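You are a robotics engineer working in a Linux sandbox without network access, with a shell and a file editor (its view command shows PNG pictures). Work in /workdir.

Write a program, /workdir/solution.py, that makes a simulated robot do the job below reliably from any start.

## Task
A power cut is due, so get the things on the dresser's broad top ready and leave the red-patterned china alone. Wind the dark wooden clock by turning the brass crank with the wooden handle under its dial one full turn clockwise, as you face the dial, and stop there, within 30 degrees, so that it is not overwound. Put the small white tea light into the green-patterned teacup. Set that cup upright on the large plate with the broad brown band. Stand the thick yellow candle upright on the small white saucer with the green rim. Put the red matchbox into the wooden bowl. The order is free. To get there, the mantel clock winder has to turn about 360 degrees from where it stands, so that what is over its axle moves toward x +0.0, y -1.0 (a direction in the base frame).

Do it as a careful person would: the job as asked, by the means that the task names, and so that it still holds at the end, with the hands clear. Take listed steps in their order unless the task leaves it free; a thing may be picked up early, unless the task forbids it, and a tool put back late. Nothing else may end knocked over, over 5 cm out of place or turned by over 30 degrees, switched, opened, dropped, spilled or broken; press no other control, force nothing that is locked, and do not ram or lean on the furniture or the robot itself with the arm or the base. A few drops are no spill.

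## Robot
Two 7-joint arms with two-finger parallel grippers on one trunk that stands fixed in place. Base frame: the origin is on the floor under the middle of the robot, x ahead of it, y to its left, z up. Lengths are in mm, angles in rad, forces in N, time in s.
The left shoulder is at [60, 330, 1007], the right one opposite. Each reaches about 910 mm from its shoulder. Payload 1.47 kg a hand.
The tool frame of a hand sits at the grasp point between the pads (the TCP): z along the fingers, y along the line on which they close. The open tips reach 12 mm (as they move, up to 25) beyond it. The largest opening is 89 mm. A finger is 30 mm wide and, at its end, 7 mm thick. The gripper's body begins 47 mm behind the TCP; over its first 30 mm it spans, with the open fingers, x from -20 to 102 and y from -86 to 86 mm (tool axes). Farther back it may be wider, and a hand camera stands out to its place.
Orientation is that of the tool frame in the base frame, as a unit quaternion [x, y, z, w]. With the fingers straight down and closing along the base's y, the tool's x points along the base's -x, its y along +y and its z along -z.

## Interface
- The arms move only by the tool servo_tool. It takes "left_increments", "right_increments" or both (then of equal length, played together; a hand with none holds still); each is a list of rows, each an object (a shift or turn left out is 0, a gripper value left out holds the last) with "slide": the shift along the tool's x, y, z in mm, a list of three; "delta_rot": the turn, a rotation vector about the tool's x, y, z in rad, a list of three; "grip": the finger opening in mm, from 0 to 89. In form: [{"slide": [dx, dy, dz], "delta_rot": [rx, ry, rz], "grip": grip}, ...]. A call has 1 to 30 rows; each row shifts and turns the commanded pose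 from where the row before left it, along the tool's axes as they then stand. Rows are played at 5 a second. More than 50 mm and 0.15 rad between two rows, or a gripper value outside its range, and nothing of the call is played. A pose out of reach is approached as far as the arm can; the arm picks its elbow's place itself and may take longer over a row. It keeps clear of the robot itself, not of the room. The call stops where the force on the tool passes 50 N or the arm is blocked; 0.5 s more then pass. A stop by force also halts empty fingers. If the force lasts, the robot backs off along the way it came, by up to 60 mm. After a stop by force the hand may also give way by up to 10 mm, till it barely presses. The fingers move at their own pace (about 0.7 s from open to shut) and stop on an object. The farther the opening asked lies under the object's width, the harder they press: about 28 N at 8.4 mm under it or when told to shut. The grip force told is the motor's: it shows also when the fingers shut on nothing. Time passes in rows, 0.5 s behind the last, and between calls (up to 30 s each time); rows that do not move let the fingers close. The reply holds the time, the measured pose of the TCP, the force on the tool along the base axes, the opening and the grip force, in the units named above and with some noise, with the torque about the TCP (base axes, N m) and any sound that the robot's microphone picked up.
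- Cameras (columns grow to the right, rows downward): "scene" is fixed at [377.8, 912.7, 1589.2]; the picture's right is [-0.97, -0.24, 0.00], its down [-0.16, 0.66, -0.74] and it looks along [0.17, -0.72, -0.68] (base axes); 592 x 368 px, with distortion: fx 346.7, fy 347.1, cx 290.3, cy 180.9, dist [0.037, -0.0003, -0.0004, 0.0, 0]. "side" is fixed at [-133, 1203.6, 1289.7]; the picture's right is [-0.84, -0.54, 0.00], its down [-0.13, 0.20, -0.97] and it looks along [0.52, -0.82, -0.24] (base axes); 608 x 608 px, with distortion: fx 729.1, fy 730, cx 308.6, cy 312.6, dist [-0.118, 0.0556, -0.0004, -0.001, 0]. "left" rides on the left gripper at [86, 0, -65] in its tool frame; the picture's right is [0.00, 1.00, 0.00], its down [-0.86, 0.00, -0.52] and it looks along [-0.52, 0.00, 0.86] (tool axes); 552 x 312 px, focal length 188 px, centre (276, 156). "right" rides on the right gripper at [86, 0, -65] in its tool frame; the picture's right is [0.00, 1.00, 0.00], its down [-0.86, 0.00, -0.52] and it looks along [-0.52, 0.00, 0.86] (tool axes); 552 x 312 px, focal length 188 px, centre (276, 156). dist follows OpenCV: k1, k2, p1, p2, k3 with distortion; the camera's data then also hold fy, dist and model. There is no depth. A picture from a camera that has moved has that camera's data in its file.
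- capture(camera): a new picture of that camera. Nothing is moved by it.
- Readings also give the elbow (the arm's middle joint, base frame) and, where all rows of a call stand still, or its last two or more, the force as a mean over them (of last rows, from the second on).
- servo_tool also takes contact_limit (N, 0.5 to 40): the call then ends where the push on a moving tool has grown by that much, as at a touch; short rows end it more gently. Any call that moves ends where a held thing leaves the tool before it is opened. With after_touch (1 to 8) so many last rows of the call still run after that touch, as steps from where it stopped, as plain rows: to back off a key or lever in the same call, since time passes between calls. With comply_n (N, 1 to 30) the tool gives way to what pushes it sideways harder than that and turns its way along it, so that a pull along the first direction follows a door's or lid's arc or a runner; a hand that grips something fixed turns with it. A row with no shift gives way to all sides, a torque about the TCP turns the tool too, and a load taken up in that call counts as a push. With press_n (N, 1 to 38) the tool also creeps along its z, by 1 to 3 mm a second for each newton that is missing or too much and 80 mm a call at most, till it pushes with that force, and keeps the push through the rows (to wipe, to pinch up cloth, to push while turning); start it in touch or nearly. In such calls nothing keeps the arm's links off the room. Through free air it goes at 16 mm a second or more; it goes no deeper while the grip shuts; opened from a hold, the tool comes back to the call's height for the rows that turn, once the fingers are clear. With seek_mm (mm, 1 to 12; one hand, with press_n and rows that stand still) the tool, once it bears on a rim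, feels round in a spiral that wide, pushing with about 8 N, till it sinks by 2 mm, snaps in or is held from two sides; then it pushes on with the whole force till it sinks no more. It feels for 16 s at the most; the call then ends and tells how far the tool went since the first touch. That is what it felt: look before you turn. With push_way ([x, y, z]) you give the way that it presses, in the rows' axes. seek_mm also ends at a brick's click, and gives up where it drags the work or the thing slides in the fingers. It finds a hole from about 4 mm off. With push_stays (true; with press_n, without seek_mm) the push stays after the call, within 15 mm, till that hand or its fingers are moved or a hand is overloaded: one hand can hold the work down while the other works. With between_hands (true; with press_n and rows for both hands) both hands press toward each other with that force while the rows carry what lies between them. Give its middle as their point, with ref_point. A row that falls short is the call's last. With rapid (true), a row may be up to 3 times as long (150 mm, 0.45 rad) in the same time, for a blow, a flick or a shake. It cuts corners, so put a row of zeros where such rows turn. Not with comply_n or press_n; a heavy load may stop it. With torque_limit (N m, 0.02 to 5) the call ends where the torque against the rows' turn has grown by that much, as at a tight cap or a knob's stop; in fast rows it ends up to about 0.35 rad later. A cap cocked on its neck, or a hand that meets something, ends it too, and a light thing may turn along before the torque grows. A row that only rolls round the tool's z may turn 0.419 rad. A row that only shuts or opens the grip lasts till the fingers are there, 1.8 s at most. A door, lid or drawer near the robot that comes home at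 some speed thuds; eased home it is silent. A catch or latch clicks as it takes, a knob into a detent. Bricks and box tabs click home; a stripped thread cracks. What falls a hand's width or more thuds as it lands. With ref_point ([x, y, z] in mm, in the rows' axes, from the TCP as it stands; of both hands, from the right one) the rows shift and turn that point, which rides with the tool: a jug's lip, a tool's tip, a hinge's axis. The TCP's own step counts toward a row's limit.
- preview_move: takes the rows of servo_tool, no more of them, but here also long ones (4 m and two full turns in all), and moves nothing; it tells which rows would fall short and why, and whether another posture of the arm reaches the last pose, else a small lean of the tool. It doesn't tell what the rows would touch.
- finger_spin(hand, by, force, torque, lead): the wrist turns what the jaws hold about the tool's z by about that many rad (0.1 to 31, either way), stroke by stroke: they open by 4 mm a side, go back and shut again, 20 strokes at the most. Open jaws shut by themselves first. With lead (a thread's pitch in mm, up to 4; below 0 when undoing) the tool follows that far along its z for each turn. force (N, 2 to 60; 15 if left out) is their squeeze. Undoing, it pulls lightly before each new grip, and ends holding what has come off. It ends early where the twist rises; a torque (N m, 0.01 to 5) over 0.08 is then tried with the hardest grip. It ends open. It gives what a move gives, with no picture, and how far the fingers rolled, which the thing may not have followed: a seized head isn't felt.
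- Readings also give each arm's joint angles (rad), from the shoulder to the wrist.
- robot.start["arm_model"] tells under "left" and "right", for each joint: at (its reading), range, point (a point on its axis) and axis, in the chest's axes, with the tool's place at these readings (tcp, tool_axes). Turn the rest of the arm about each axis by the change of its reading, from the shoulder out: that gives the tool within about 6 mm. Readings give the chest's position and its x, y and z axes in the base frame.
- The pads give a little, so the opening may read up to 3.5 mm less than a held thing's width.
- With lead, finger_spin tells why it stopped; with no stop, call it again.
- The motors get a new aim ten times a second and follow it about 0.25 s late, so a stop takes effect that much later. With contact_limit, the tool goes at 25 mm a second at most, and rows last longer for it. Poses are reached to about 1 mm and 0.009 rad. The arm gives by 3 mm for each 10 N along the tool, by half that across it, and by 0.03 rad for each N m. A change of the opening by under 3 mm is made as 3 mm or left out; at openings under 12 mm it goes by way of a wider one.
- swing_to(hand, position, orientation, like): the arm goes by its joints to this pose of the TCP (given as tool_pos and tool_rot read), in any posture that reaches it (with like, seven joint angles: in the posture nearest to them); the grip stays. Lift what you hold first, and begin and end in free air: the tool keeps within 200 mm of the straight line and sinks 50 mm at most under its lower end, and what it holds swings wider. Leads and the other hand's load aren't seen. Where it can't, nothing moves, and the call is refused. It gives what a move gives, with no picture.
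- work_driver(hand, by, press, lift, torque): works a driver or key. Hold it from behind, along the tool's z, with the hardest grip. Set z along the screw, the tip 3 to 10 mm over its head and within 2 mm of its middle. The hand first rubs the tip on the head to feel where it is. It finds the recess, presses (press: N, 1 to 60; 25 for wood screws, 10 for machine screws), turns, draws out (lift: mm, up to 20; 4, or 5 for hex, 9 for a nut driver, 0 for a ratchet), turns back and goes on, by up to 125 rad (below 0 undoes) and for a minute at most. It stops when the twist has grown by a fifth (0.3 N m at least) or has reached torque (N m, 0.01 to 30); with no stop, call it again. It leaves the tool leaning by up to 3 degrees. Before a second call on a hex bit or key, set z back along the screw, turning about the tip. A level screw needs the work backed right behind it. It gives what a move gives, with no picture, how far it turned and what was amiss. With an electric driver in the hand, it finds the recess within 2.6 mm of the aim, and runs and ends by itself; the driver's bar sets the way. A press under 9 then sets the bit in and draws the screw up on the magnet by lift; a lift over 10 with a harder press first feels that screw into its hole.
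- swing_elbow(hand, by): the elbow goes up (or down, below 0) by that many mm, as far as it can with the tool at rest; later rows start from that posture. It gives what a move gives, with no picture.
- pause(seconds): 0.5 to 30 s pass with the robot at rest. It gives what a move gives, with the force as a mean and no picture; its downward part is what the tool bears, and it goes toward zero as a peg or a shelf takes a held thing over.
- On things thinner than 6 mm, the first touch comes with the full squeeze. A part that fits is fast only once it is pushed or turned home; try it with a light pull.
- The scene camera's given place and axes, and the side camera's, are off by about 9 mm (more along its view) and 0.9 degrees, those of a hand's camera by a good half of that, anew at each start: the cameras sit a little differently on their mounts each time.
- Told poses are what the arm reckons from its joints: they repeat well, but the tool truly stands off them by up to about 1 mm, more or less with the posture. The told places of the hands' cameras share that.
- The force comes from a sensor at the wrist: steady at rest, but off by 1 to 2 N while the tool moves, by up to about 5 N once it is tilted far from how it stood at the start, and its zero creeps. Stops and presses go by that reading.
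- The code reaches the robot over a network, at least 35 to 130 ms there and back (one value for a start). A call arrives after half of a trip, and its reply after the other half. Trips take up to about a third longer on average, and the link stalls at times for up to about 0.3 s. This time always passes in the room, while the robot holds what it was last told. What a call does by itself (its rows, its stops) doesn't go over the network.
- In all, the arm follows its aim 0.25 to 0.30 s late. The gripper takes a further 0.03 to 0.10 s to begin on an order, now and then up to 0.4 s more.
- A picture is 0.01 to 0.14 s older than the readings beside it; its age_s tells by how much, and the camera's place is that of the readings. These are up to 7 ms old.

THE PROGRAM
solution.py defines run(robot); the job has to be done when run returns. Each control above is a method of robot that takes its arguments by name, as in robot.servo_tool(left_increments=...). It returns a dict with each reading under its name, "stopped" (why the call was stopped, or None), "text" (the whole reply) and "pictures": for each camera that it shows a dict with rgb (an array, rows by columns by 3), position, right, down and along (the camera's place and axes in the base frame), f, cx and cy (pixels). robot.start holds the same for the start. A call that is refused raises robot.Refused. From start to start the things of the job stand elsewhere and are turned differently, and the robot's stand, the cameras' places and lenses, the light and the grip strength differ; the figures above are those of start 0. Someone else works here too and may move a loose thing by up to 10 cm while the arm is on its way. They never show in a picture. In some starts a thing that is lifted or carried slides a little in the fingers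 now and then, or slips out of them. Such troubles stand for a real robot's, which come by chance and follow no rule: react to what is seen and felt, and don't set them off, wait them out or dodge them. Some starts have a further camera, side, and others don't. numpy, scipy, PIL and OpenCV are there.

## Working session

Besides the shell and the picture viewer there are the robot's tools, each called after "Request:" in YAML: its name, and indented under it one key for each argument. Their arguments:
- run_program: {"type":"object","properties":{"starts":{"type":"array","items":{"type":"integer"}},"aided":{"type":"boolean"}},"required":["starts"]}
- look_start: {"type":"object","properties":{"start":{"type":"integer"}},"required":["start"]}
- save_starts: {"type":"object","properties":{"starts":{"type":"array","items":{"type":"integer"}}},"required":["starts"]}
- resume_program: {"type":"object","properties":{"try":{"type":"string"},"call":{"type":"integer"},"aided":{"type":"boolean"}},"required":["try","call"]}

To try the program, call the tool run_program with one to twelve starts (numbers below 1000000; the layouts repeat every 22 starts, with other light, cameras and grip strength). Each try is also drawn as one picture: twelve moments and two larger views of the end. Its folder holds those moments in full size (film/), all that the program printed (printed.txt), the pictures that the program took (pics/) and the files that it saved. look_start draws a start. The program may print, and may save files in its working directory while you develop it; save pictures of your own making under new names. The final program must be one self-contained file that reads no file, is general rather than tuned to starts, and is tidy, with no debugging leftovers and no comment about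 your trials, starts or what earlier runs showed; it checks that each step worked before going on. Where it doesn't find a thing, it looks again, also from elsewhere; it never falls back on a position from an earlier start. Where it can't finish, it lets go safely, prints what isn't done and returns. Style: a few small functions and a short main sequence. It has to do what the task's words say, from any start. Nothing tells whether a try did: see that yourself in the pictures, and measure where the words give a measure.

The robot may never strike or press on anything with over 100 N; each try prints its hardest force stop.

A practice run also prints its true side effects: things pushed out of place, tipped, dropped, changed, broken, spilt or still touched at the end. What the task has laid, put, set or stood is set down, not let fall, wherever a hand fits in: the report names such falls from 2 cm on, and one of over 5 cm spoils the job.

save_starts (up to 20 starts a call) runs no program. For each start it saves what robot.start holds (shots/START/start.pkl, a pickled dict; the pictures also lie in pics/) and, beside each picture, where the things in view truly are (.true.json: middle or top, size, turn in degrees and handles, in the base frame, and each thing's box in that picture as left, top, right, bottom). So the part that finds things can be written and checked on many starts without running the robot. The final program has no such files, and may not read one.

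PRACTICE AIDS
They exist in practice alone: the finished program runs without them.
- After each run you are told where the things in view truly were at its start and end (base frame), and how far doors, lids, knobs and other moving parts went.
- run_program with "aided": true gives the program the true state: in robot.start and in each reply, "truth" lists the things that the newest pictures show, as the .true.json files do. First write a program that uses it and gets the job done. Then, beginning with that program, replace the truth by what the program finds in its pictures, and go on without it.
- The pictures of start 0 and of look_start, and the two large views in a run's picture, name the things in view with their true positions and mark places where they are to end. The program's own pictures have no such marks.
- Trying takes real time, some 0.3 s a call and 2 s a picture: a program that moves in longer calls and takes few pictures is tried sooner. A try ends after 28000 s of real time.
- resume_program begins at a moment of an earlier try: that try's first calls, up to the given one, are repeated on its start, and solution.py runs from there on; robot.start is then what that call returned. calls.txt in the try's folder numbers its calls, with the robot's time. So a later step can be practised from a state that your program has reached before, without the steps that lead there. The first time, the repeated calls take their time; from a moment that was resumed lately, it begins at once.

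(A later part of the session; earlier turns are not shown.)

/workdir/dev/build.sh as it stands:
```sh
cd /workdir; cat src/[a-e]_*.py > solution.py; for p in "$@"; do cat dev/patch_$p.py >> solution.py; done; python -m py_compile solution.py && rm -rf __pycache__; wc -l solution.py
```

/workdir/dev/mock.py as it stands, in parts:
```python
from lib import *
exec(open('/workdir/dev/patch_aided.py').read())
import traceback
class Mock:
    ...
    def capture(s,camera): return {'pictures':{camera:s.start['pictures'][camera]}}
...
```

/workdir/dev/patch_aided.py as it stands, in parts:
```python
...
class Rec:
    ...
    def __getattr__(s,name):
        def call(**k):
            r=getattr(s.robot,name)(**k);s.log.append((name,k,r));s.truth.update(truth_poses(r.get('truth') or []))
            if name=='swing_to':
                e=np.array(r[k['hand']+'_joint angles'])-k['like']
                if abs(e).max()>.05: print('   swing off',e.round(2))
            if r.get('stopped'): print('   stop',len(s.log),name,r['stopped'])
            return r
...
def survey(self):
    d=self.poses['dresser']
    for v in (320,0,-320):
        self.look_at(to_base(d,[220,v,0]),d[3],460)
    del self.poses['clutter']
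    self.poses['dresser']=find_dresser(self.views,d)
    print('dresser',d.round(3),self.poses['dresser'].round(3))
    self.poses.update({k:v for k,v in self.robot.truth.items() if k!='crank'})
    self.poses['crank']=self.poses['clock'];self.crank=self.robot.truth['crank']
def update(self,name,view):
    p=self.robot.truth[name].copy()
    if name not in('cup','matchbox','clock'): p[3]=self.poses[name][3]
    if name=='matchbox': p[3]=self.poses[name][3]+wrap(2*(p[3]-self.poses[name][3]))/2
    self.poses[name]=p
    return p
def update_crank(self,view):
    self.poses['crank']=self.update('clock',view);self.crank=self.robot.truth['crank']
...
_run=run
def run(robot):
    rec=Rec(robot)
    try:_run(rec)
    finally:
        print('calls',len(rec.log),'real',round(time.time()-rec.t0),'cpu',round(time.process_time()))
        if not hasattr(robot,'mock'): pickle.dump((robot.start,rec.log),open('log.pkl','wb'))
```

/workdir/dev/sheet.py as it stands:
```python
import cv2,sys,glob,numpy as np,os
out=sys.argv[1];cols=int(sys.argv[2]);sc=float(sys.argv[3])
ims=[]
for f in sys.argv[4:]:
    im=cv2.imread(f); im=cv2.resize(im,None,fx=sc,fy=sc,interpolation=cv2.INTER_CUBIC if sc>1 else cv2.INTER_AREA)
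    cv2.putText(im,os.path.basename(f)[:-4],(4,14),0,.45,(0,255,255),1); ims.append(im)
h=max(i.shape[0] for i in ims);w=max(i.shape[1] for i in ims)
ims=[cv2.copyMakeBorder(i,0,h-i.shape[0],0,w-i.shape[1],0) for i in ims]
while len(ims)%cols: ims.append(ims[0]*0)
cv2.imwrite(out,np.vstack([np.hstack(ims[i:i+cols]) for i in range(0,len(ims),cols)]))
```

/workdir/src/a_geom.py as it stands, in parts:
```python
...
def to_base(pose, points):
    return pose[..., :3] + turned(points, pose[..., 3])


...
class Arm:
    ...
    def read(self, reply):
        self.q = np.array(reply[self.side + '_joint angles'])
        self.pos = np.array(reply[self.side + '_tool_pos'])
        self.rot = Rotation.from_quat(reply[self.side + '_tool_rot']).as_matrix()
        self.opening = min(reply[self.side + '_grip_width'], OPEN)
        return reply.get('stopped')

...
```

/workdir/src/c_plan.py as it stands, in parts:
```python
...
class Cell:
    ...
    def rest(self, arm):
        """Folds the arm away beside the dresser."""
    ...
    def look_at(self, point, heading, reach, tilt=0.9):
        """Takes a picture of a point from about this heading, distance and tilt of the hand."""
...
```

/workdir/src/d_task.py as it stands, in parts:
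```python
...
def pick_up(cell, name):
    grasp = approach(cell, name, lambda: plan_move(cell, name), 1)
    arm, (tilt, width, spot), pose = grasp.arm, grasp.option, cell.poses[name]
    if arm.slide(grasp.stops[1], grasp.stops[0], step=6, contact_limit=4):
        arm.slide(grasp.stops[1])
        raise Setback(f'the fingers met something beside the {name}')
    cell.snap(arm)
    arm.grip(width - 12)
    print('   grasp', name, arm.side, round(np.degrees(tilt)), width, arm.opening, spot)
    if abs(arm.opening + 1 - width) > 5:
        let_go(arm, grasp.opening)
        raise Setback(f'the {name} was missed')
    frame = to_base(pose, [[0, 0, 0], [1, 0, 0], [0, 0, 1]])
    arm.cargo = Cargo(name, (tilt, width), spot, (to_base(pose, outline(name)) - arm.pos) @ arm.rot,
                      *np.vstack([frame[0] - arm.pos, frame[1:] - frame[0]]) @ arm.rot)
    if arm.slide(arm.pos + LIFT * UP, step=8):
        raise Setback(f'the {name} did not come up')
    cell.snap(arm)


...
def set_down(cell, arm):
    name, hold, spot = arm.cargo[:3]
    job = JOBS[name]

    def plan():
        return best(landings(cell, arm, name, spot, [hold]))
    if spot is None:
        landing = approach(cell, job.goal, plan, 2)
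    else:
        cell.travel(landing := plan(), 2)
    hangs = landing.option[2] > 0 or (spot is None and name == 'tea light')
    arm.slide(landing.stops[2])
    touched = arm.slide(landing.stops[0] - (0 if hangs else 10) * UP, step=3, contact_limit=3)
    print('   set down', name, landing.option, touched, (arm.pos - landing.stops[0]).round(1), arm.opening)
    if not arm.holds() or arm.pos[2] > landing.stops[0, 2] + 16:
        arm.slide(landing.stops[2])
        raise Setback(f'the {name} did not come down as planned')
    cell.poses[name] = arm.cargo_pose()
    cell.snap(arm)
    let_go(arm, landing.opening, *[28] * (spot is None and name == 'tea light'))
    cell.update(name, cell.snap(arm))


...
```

Request:
run_program:
  starts: [0,1]
  aided: true

```text
start 0: the program ran to its end; ended at 254 s after 174 calls; force stops 0; side effects: none; picture: runs/008_start0/film.png
truly, at the start (base frame, mm): mantel clock winder middle [484.0, 580.0, 951.0], turned to 0.0 degrees (shut 0.0, open 360.0); tea light middle [517.0, 312.0, 907.0], turned 176.0 degrees; teacup middle [586.0, 187.0, 932.0], turned 10.0 degrees; brown-rimmed plate middle [589.0, -7.0, 908.0], turned 177.0 degrees; candle middle [614.0, -219.0, 945.0], turned 108.0 degrees; saucer middle [575.0, 185.0, 905.0], turned 8.0 degrees; matchbox middle [855.0, -141.0, 908.0], turned 25.0 degrees; wooden dish middle [876.0, 141.0, 923.0], turned 169.0 degrees; mantel clock middle [580.0, 580.0, 1022.0], turned -90.0 degrees; pencil middle [702.0, 500.0, 993.0], turned 180.0 degrees; pencil middle [715.0, 487.0, 993.0], turned -90.0 degrees; pencil middle [715.0, 513.0, 993.0], turned 90.0 degrees; pencil middle [728.0, 500.0, 993.0], turned 0.0 degrees; pencil vase middle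 [715.0, 500.0, 963.0], turned 0.0 degrees
truly, at the end (base frame, mm): mantel clock winder middle [484.0, 579.0, 951.0], turned to 356.9 degrees (shut 0.0, open 360.0); tea light middle [590.0, -8.0, 918.0], turned 169.0 degrees; teacup middle [601.0, -12.0, 932.0], turned -21.0 degrees; brown-rimmed plate middle [589.0, -7.0, 908.0], turned 177.0 degrees; candle middle [575.0, 185.0, 949.0], turned 138.0 degrees; saucer middle [575.0, 185.0, 905.0], turned 8.0 degrees; matchbox middle [876.0, 143.0, 916.0], turned -9.0 degrees; wooden dish middle [876.0, 141.0, 923.0], turned 169.0 degrees
truly, parts that move: mantel clock winder turns from 0 (shut) to 360 (open) degrees: 0 at the start, 0 to 356.9 on the way, 356.9 at the end; dresser left drawer slides from 0 (shut) to 336 (open) mm: 0 at the start, 0 to 0 on the way, 0 at the end; dresser right drawer slides from 0 (shut) to 336 (open) mm: 0 at the start, 0 to 0 on the way, 0 at the end
dresser [ 4.88e+02  2.45e+02  9.00e+02 -3.00e-03] [4.94e+02 2.47e+02 9.00e+02 2.00e-03]
   grasp tea light left 0 38.0 36.4 None
   set down tea light (np.float64(0.0), np.float64(38.0), np.float64(0.0)) None [ 0.4  0.4 -0.6] 36.4
   swing off [-0.22 -0.01  0.23  0.01 -0.02  0.    0.01]
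   grasp matchbox right 45 37 40.8 [ 7.64624156e+02 -2.32421945e+00  9.00000000e+02  2.50000000e-03]
   stop 53 servo_tool stopped in row 11 (right hand): the force on the tool changed by as much as was asked; the commanded pose now lies on the row's line, as far along as the tool got
   set down matchbox (np.float64(0.7853981633974483), np.float64(37.0), np.float64(0.0)) stopped in row 11 (right hand): the force on the tool changed by as much as was asked; the commanded pose now lies on the row's line, as far along as the tool got [ 0.5  0.3 -0.1] 40.8
   swing off [ 0.06 -0.   -0.06  0.    0.03  0.   -0.03]
   grasp matchbox left 45 37 38.4 None
   set down matchbox (np.float64(0.7853981633974483), np.float64(37.0), np.float64(8.0)) None [-0.1  0.8  0. ] 38.4
   grasp cup left 5 75.0 76.4 None
   stop 98 servo_tool stopped in row 13 (left hand): the force on the tool changed by as much as was asked; the commanded pose now lies on the row's line, as far along as the tool got
   set down cup (np.float64(0.08726646259971647), np.float64(75.0), np.float64(0.0)) stopped in row 13 (left hand): the force on the tool changed by as much as was asked; the commanded pose now lies on the row's line, as far along as the tool got [ 0.2 -0.7  1. ] 76.4
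   grasp candle right 20 60.0 59.6 None
   stop 120 servo_tool stopped in row 11 (right hand): the force on the tool changed by as much as was asked; the commanded pose now lies on the row's line, as far along as the tool got
   set down candle (np.float64(0.3490658503988659), np.float64(60.0), np.float64(0.0)) stopped in row 11 (right hand): the force on the tool changed by as much as was asked; the commanded pose now lies on the row's line, as far along as the tool got [0.7 0.2 0.1] 59.6
   stroke left [ 0. 92. 82.]
   swing off [ 0.2  0.  -0.2 -0.  -0.  -0.  -0. ]
   swing off [ 0.12 -0.   -0.12 -0.    0.01  0.   -0.01]
   swing off [ 0.05  0.   -0.06 -0.01  0.01  0.02 -0.01]
   stroke left [ 78. 272. 277.]
   swing off [-0.06 -0.    0.06 -0.    0.01  0.   -0.01]
   stroke left [282. 357. 357.]
{'tea light': True, 'matchbox': True, 'cup': True, 'candle': True, 'clock': np.True_}
calls 174 real 301 cpu 17

start 1: the program ran to its end; ended at 174 s after 115 calls; force stops 0; side effects: none; picture: runs/008_start1/film.png
truly, at the start (base frame, mm): mantel clock winder middle [826.0, 72.0, 951.0], turned to 0.0 degrees (shut 0.0, open 360.0); tea light middle [793.0, -178.0, 907.0], turned 71.0 degrees; teacup middle [621.0, -278.0, 932.0], turned -35.0 degrees; brown-rimmed plate middle [689.0, -476.0, 908.0], turned 43.0 degrees; candle middle [393.0, -527.0, 945.0], turned 156.0 degrees; saucer middle [612.0, -272.0, 905.0], turned -37.0 degrees; matchbox middle [534.0, -580.0, 908.0], turned 91.0 degrees; wooden dish middle [899.0, -320.0, 923.0], turned -128.0 degrees
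truly, at the end (base frame, mm): mantel clock winder middle [828.0, 74.0, 952.0], turned to 367.4 degrees (shut 0.0, open 360.0); tea light middle [690.0, -477.0, 918.0], turned 12.0 degrees; teacup middle [700.0, -484.0, 932.0], turned -39.0 degrees; brown-rimmed plate middle [689.0, -476.0, 908.0], turned 43.0 degrees; candle middle [612.0, -272.0, 949.0], turned -164.0 degrees; saucer middle [612.0, -272.0, 905.0], turned -37.0 degrees; matchbox middle [900.0, -319.0, 916.0], turned -180.0 degrees; wooden dish middle [899.0, -320.0, 923.0], turned -128.0 degrees
truly, parts that move: mantel clock winder turns from 0 (shut) to 360 (open) degrees: 0 at the start, 0 to 367.4 on the way, 367.4 at the end; dresser left drawer slides from 0 (shut) to 336 (open) mm: 0 at the start, 0 to 0 on the way, 0 at the end; dresser right drawer slides from 0 (shut) to 336 (open) mm: 0 at the start, 0 to 0 on the way, 0 at the end
dresser [ 5.91353e+02 -1.73624e+02  9.00000e+02 -7.68000e-01] [ 5.92353e+02 -1.78624e+02  9.00000e+02 -7.76000e-01]
   swing off [-0.2  -0.    0.2  -0.   -0.    0.01  0.  ]
   grasp tea light right 15 38.0 36.4 None
   set down tea light (np.float64(0.2617993877991494), np.float64(38.0), np.float64(0.0)) None [ 0.4 -0.2 -0. ] 36.4
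   swing off [ 0.13  0.   -0.13 -0.    0.01 -0.   -0.  ]
   grasp matchbox right 40 37 36.8 None
   swing off [ 0.06  0.   -0.06 -0.    0.    0.   -0.  ]
   set down matchbox (np.float64(0.6981317007977318), np.float64(37.0), np.float64(8.0)) None [ 0.1  0.3 -0.9] 36.8
   grasp cup right 15 75.0 76.4 None
   stop 68 servo_tool stopped in row 13 (right hand): the force on the tool changed by as much as was asked; the commanded pose now lies on the row's line, as far along as the tool got
   set down cup (np.float64(0.2617993877991494), np.float64(75.0), np.float64(0.0)) stopped in row 13 (right hand): the force on the tool changed by as much as was asked; the commanded pose now lies on the row's line, as far along as the tool got [-0.1 -0.6  0.2] 76.4
   grasp candle right 0 60.0 59.2 None
   stop 86 servo_tool stopped in row 11 (right hand): the force on the tool changed by as much as was asked; the commanded pose now lies on the row's line, as far along as the tool got
   set down candle (np.float64(0.0), np.float64(60.0), np.float64(0.0)) stopped in row 11 (right hand): the force on the tool changed by as much as was asked; the commanded pose now lies on the row's line, as far along as the tool got [-0.3 -0.8  0.6] 59.2
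   swing off [ 0.06  0.   -0.05  0.   -0.02 -0.01  0.01]
   swing off [ 0.12 -0.01 -0.13  0.    0.02  0.02 -0.  ]
   swing off [ 0.05 -0.02 -0.06  0.    0.01  0.02  0.02]
   stroke left [  0. 189. 198.]
   stroke left [198. 357. 367.]
{'tea light': True, 'matchbox': True, 'cup': True, 'candle': True, 'clock': np.True_}
calls 115 real 195 cpu 9
```

View /workdir/runs/008_start0/film.png

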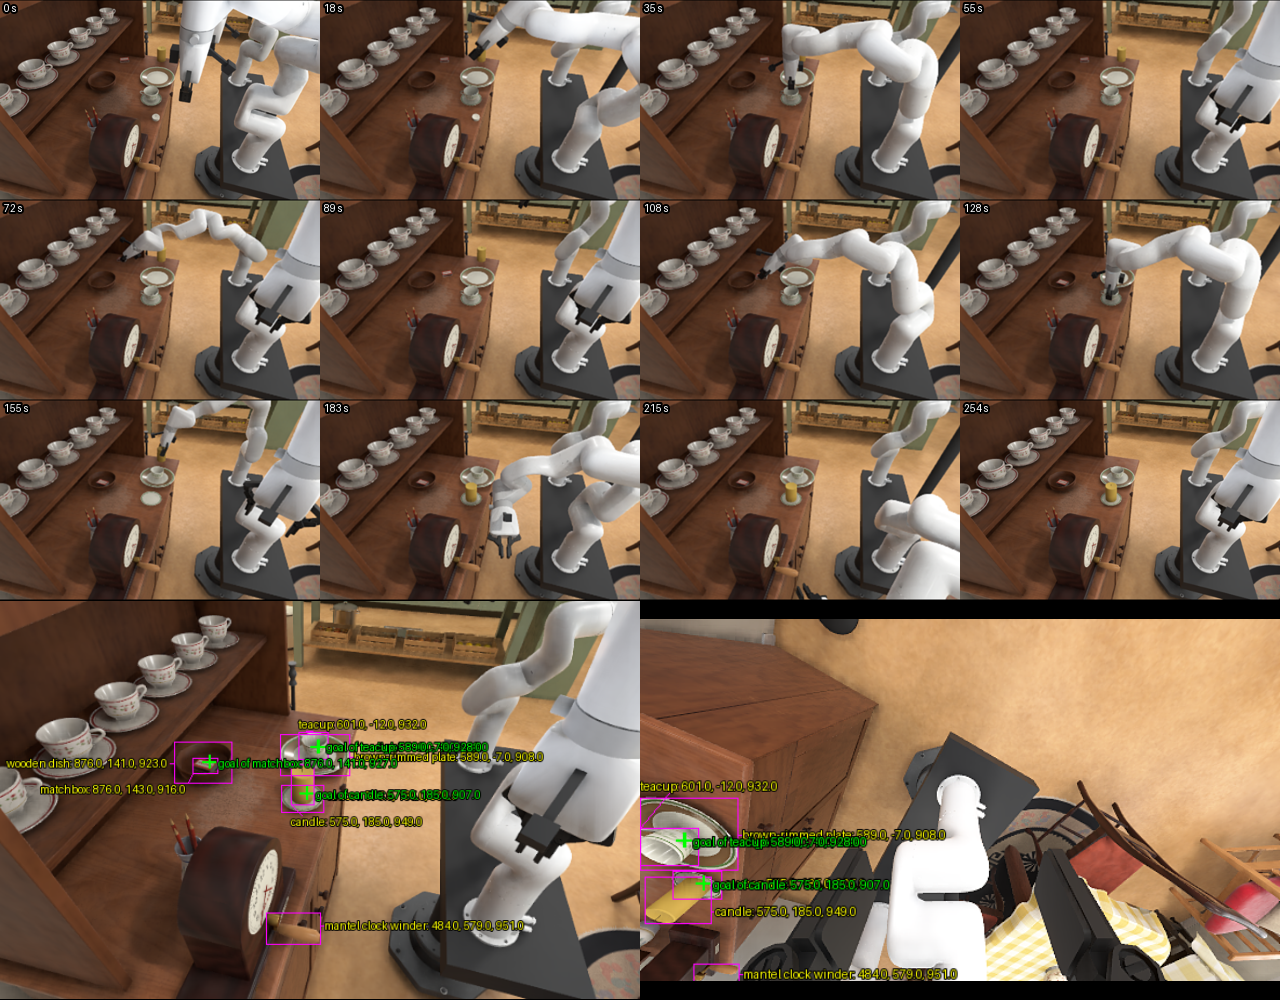

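```bash
cd /workdir && ls runs/008_start0/pics/*.png | wc -l; python dev/sheet.py /tmp/a.png 4 0.9 $(ls runs/008_start0/pics/*.png | grep -v 000_ | head -24); du -sh runs/008_start0; df -h /workdir | tail -1
```

```text
45
17M	runs/008_start0
/dev/vda        252G  1.7G   80G   3% /
```

View /tmp/a.png

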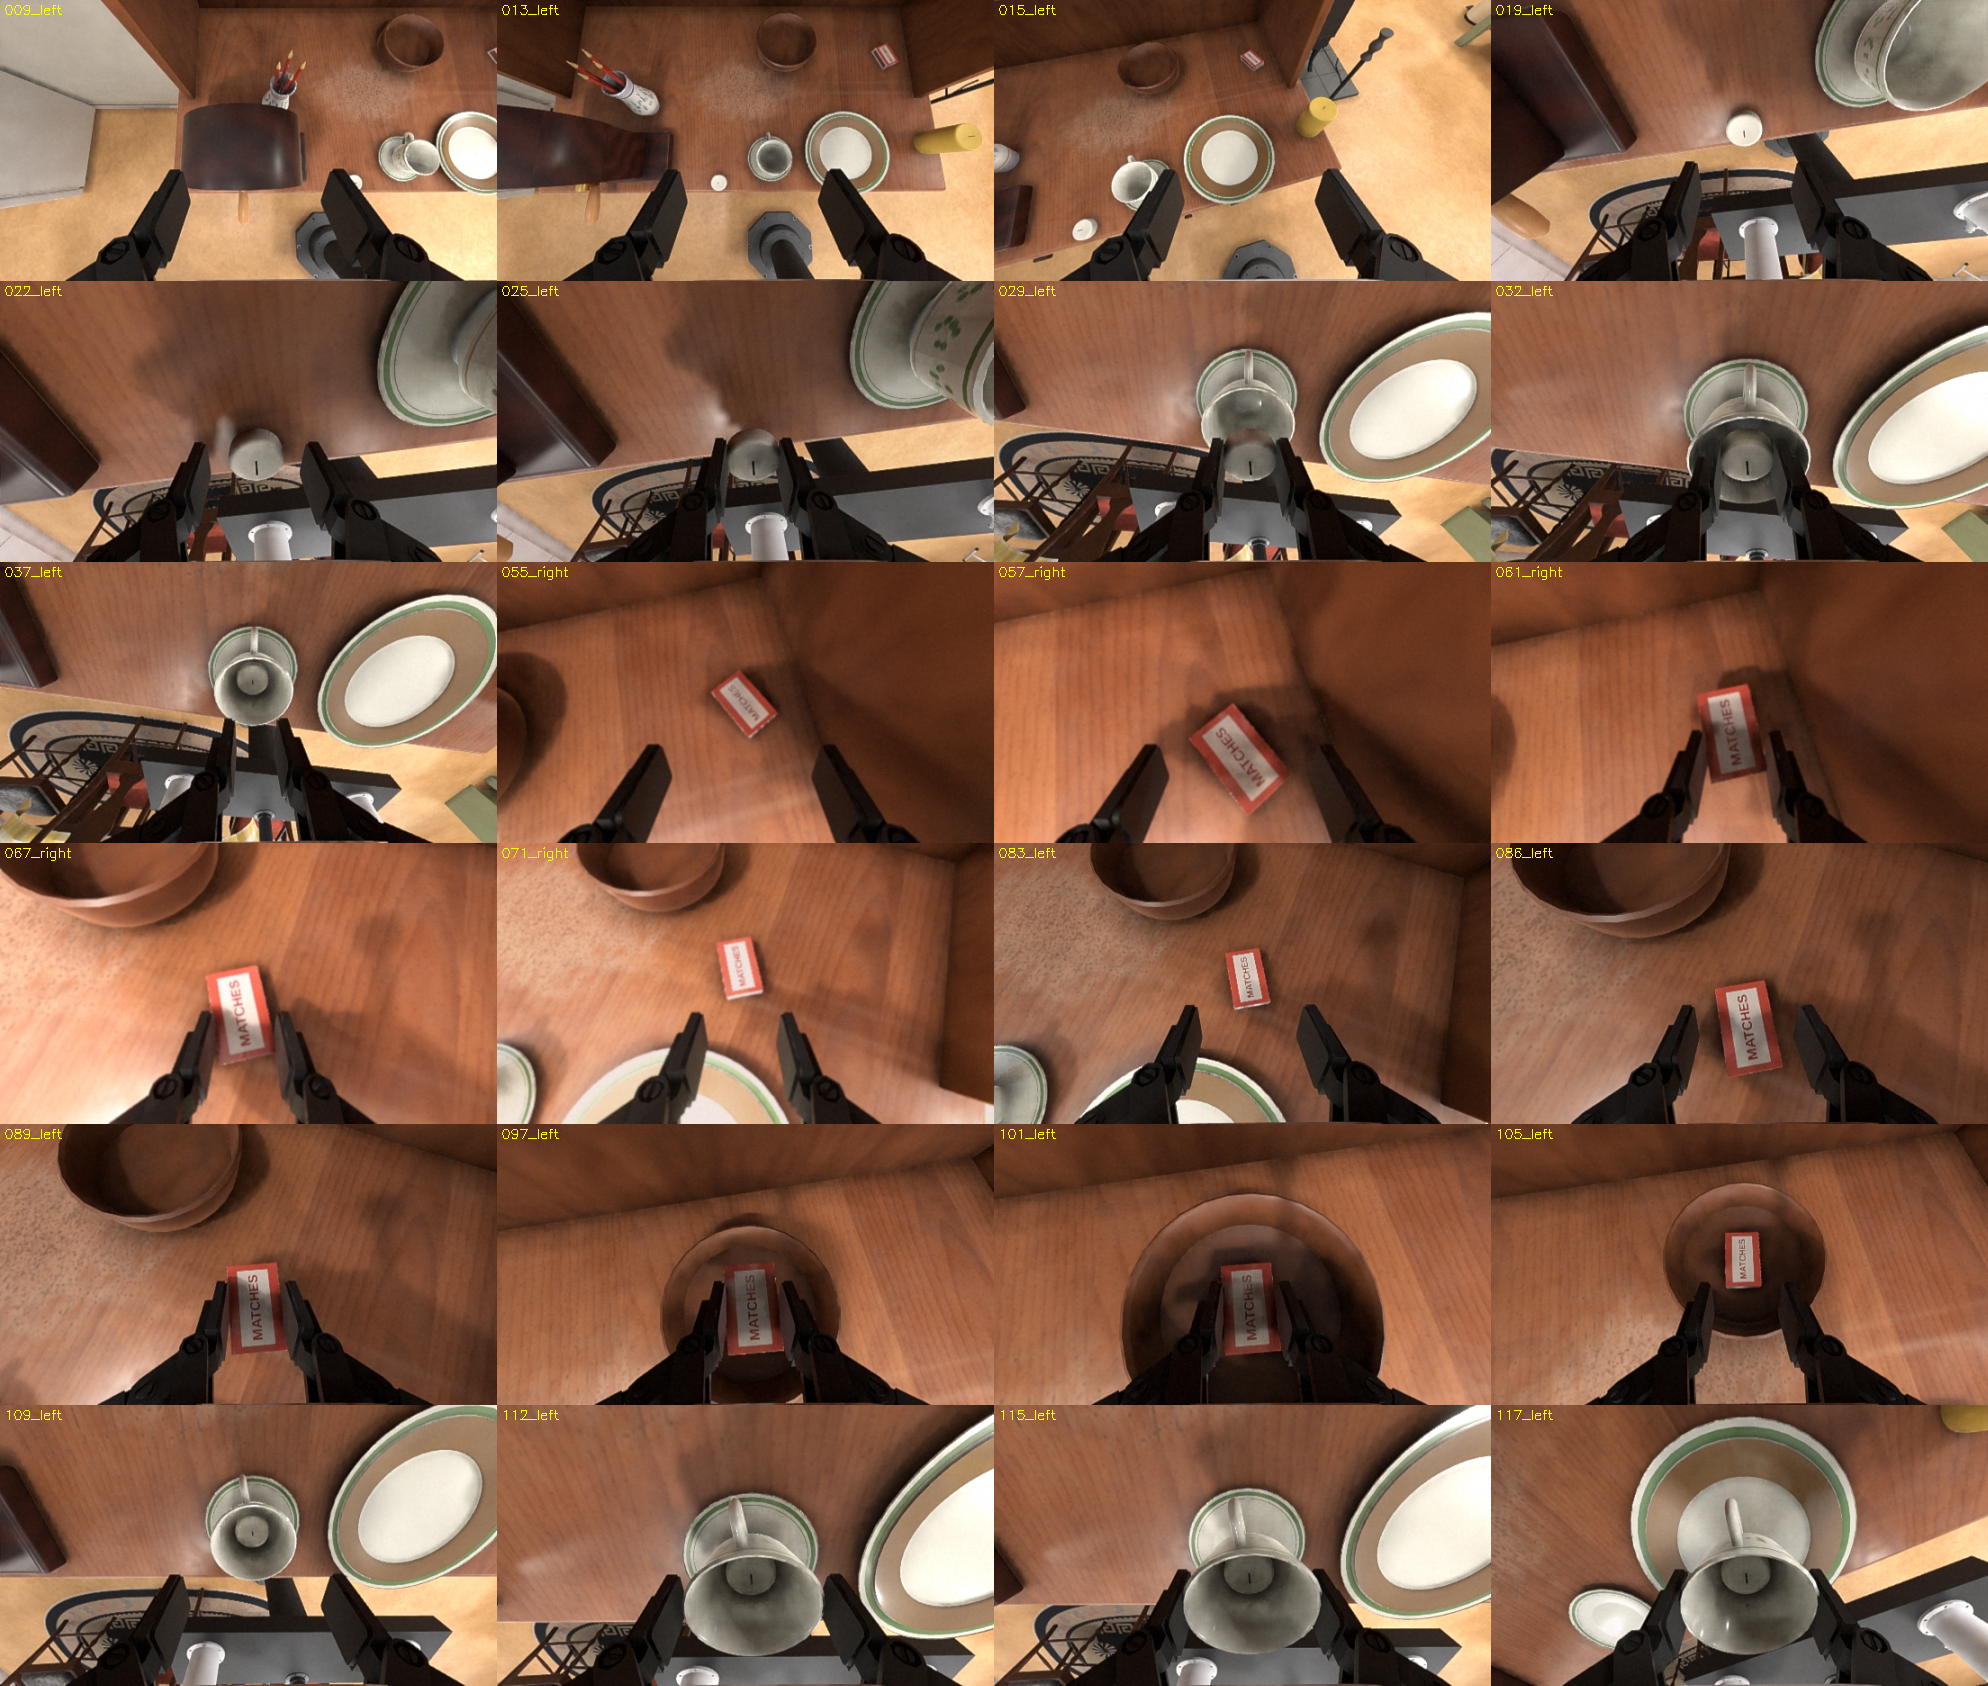

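```bash
cd /workdir && python - <<'EOF'
s=open('src/d_task.py').read()
s=s.replace("print('   grasp', name, arm.side, round(np.degrees(tilt)), width, arm.opening, spot)","print('   grasp', name, arm.side, round(np.degrees(tilt)), width, arm.opening, 'relay' * (spot is not None))")
s=s.replace("print('   set down', name, landing.option, touched, (arm.pos - landing.stops[0]).round(1), arm.opening)","print('   set', landing.option[2], bool(touched), (arm.pos - landing.stops[0]).round(1), arm.opening)")
open('src/d_task.py','w').write(s)
s=open('dev/patch_aided.py').read()
s=s.replace("if abs(e).max()>.05: print('   swing off',e.round(2))","if abs(e[[1,3,4,5,6]]).max()>.08: print('   swing off',e.round(2))")
s=s.replace("if r.get('stopped'): print('   stop',len(s.log),name,r['stopped'])","if r.get('stopped') and not (k.get('contact_limit')==3): print('   stop',len(s.log),name,k.get('contact_limit'),r['stopped'][:110])")
s=s.replace("    print('dresser',d.round(3),self.poses['dresser'].round(3))\n","")
s=s.replace("""self.crank=self.robot.truth['crank']
def update(""","""self.crank=self.robot.truth['crank']
    c=self.poses['clock']
    try:self.look_at(to_base(c,[-20,0,100]),c[3],280,1.35)
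    except Setback as e:print('clock look',e)
    for a in self.arms:self.rest(a)
    for c in ('scene','side'):
        if c in self.robot.start['pictures']:self.robot.capture(camera=c)
def update(""")
s=s.replace("    self.poses[name]=p\n","    if np.linalg.norm((p-self.poses[name])[:2])>8:print('   moved',name,(p-self.poses[name]).round(1),len(self.robot.log))\n    self.poses[name]=p\n")
s=s.replace("    try:_run(rec)\n","    try:_run(rec);rec.capture(camera='scene')\n")
open('dev/patch_aided.py','w').write(s)
EOF
sh dev/build.sh aided
```

```text
777 solution.py
```

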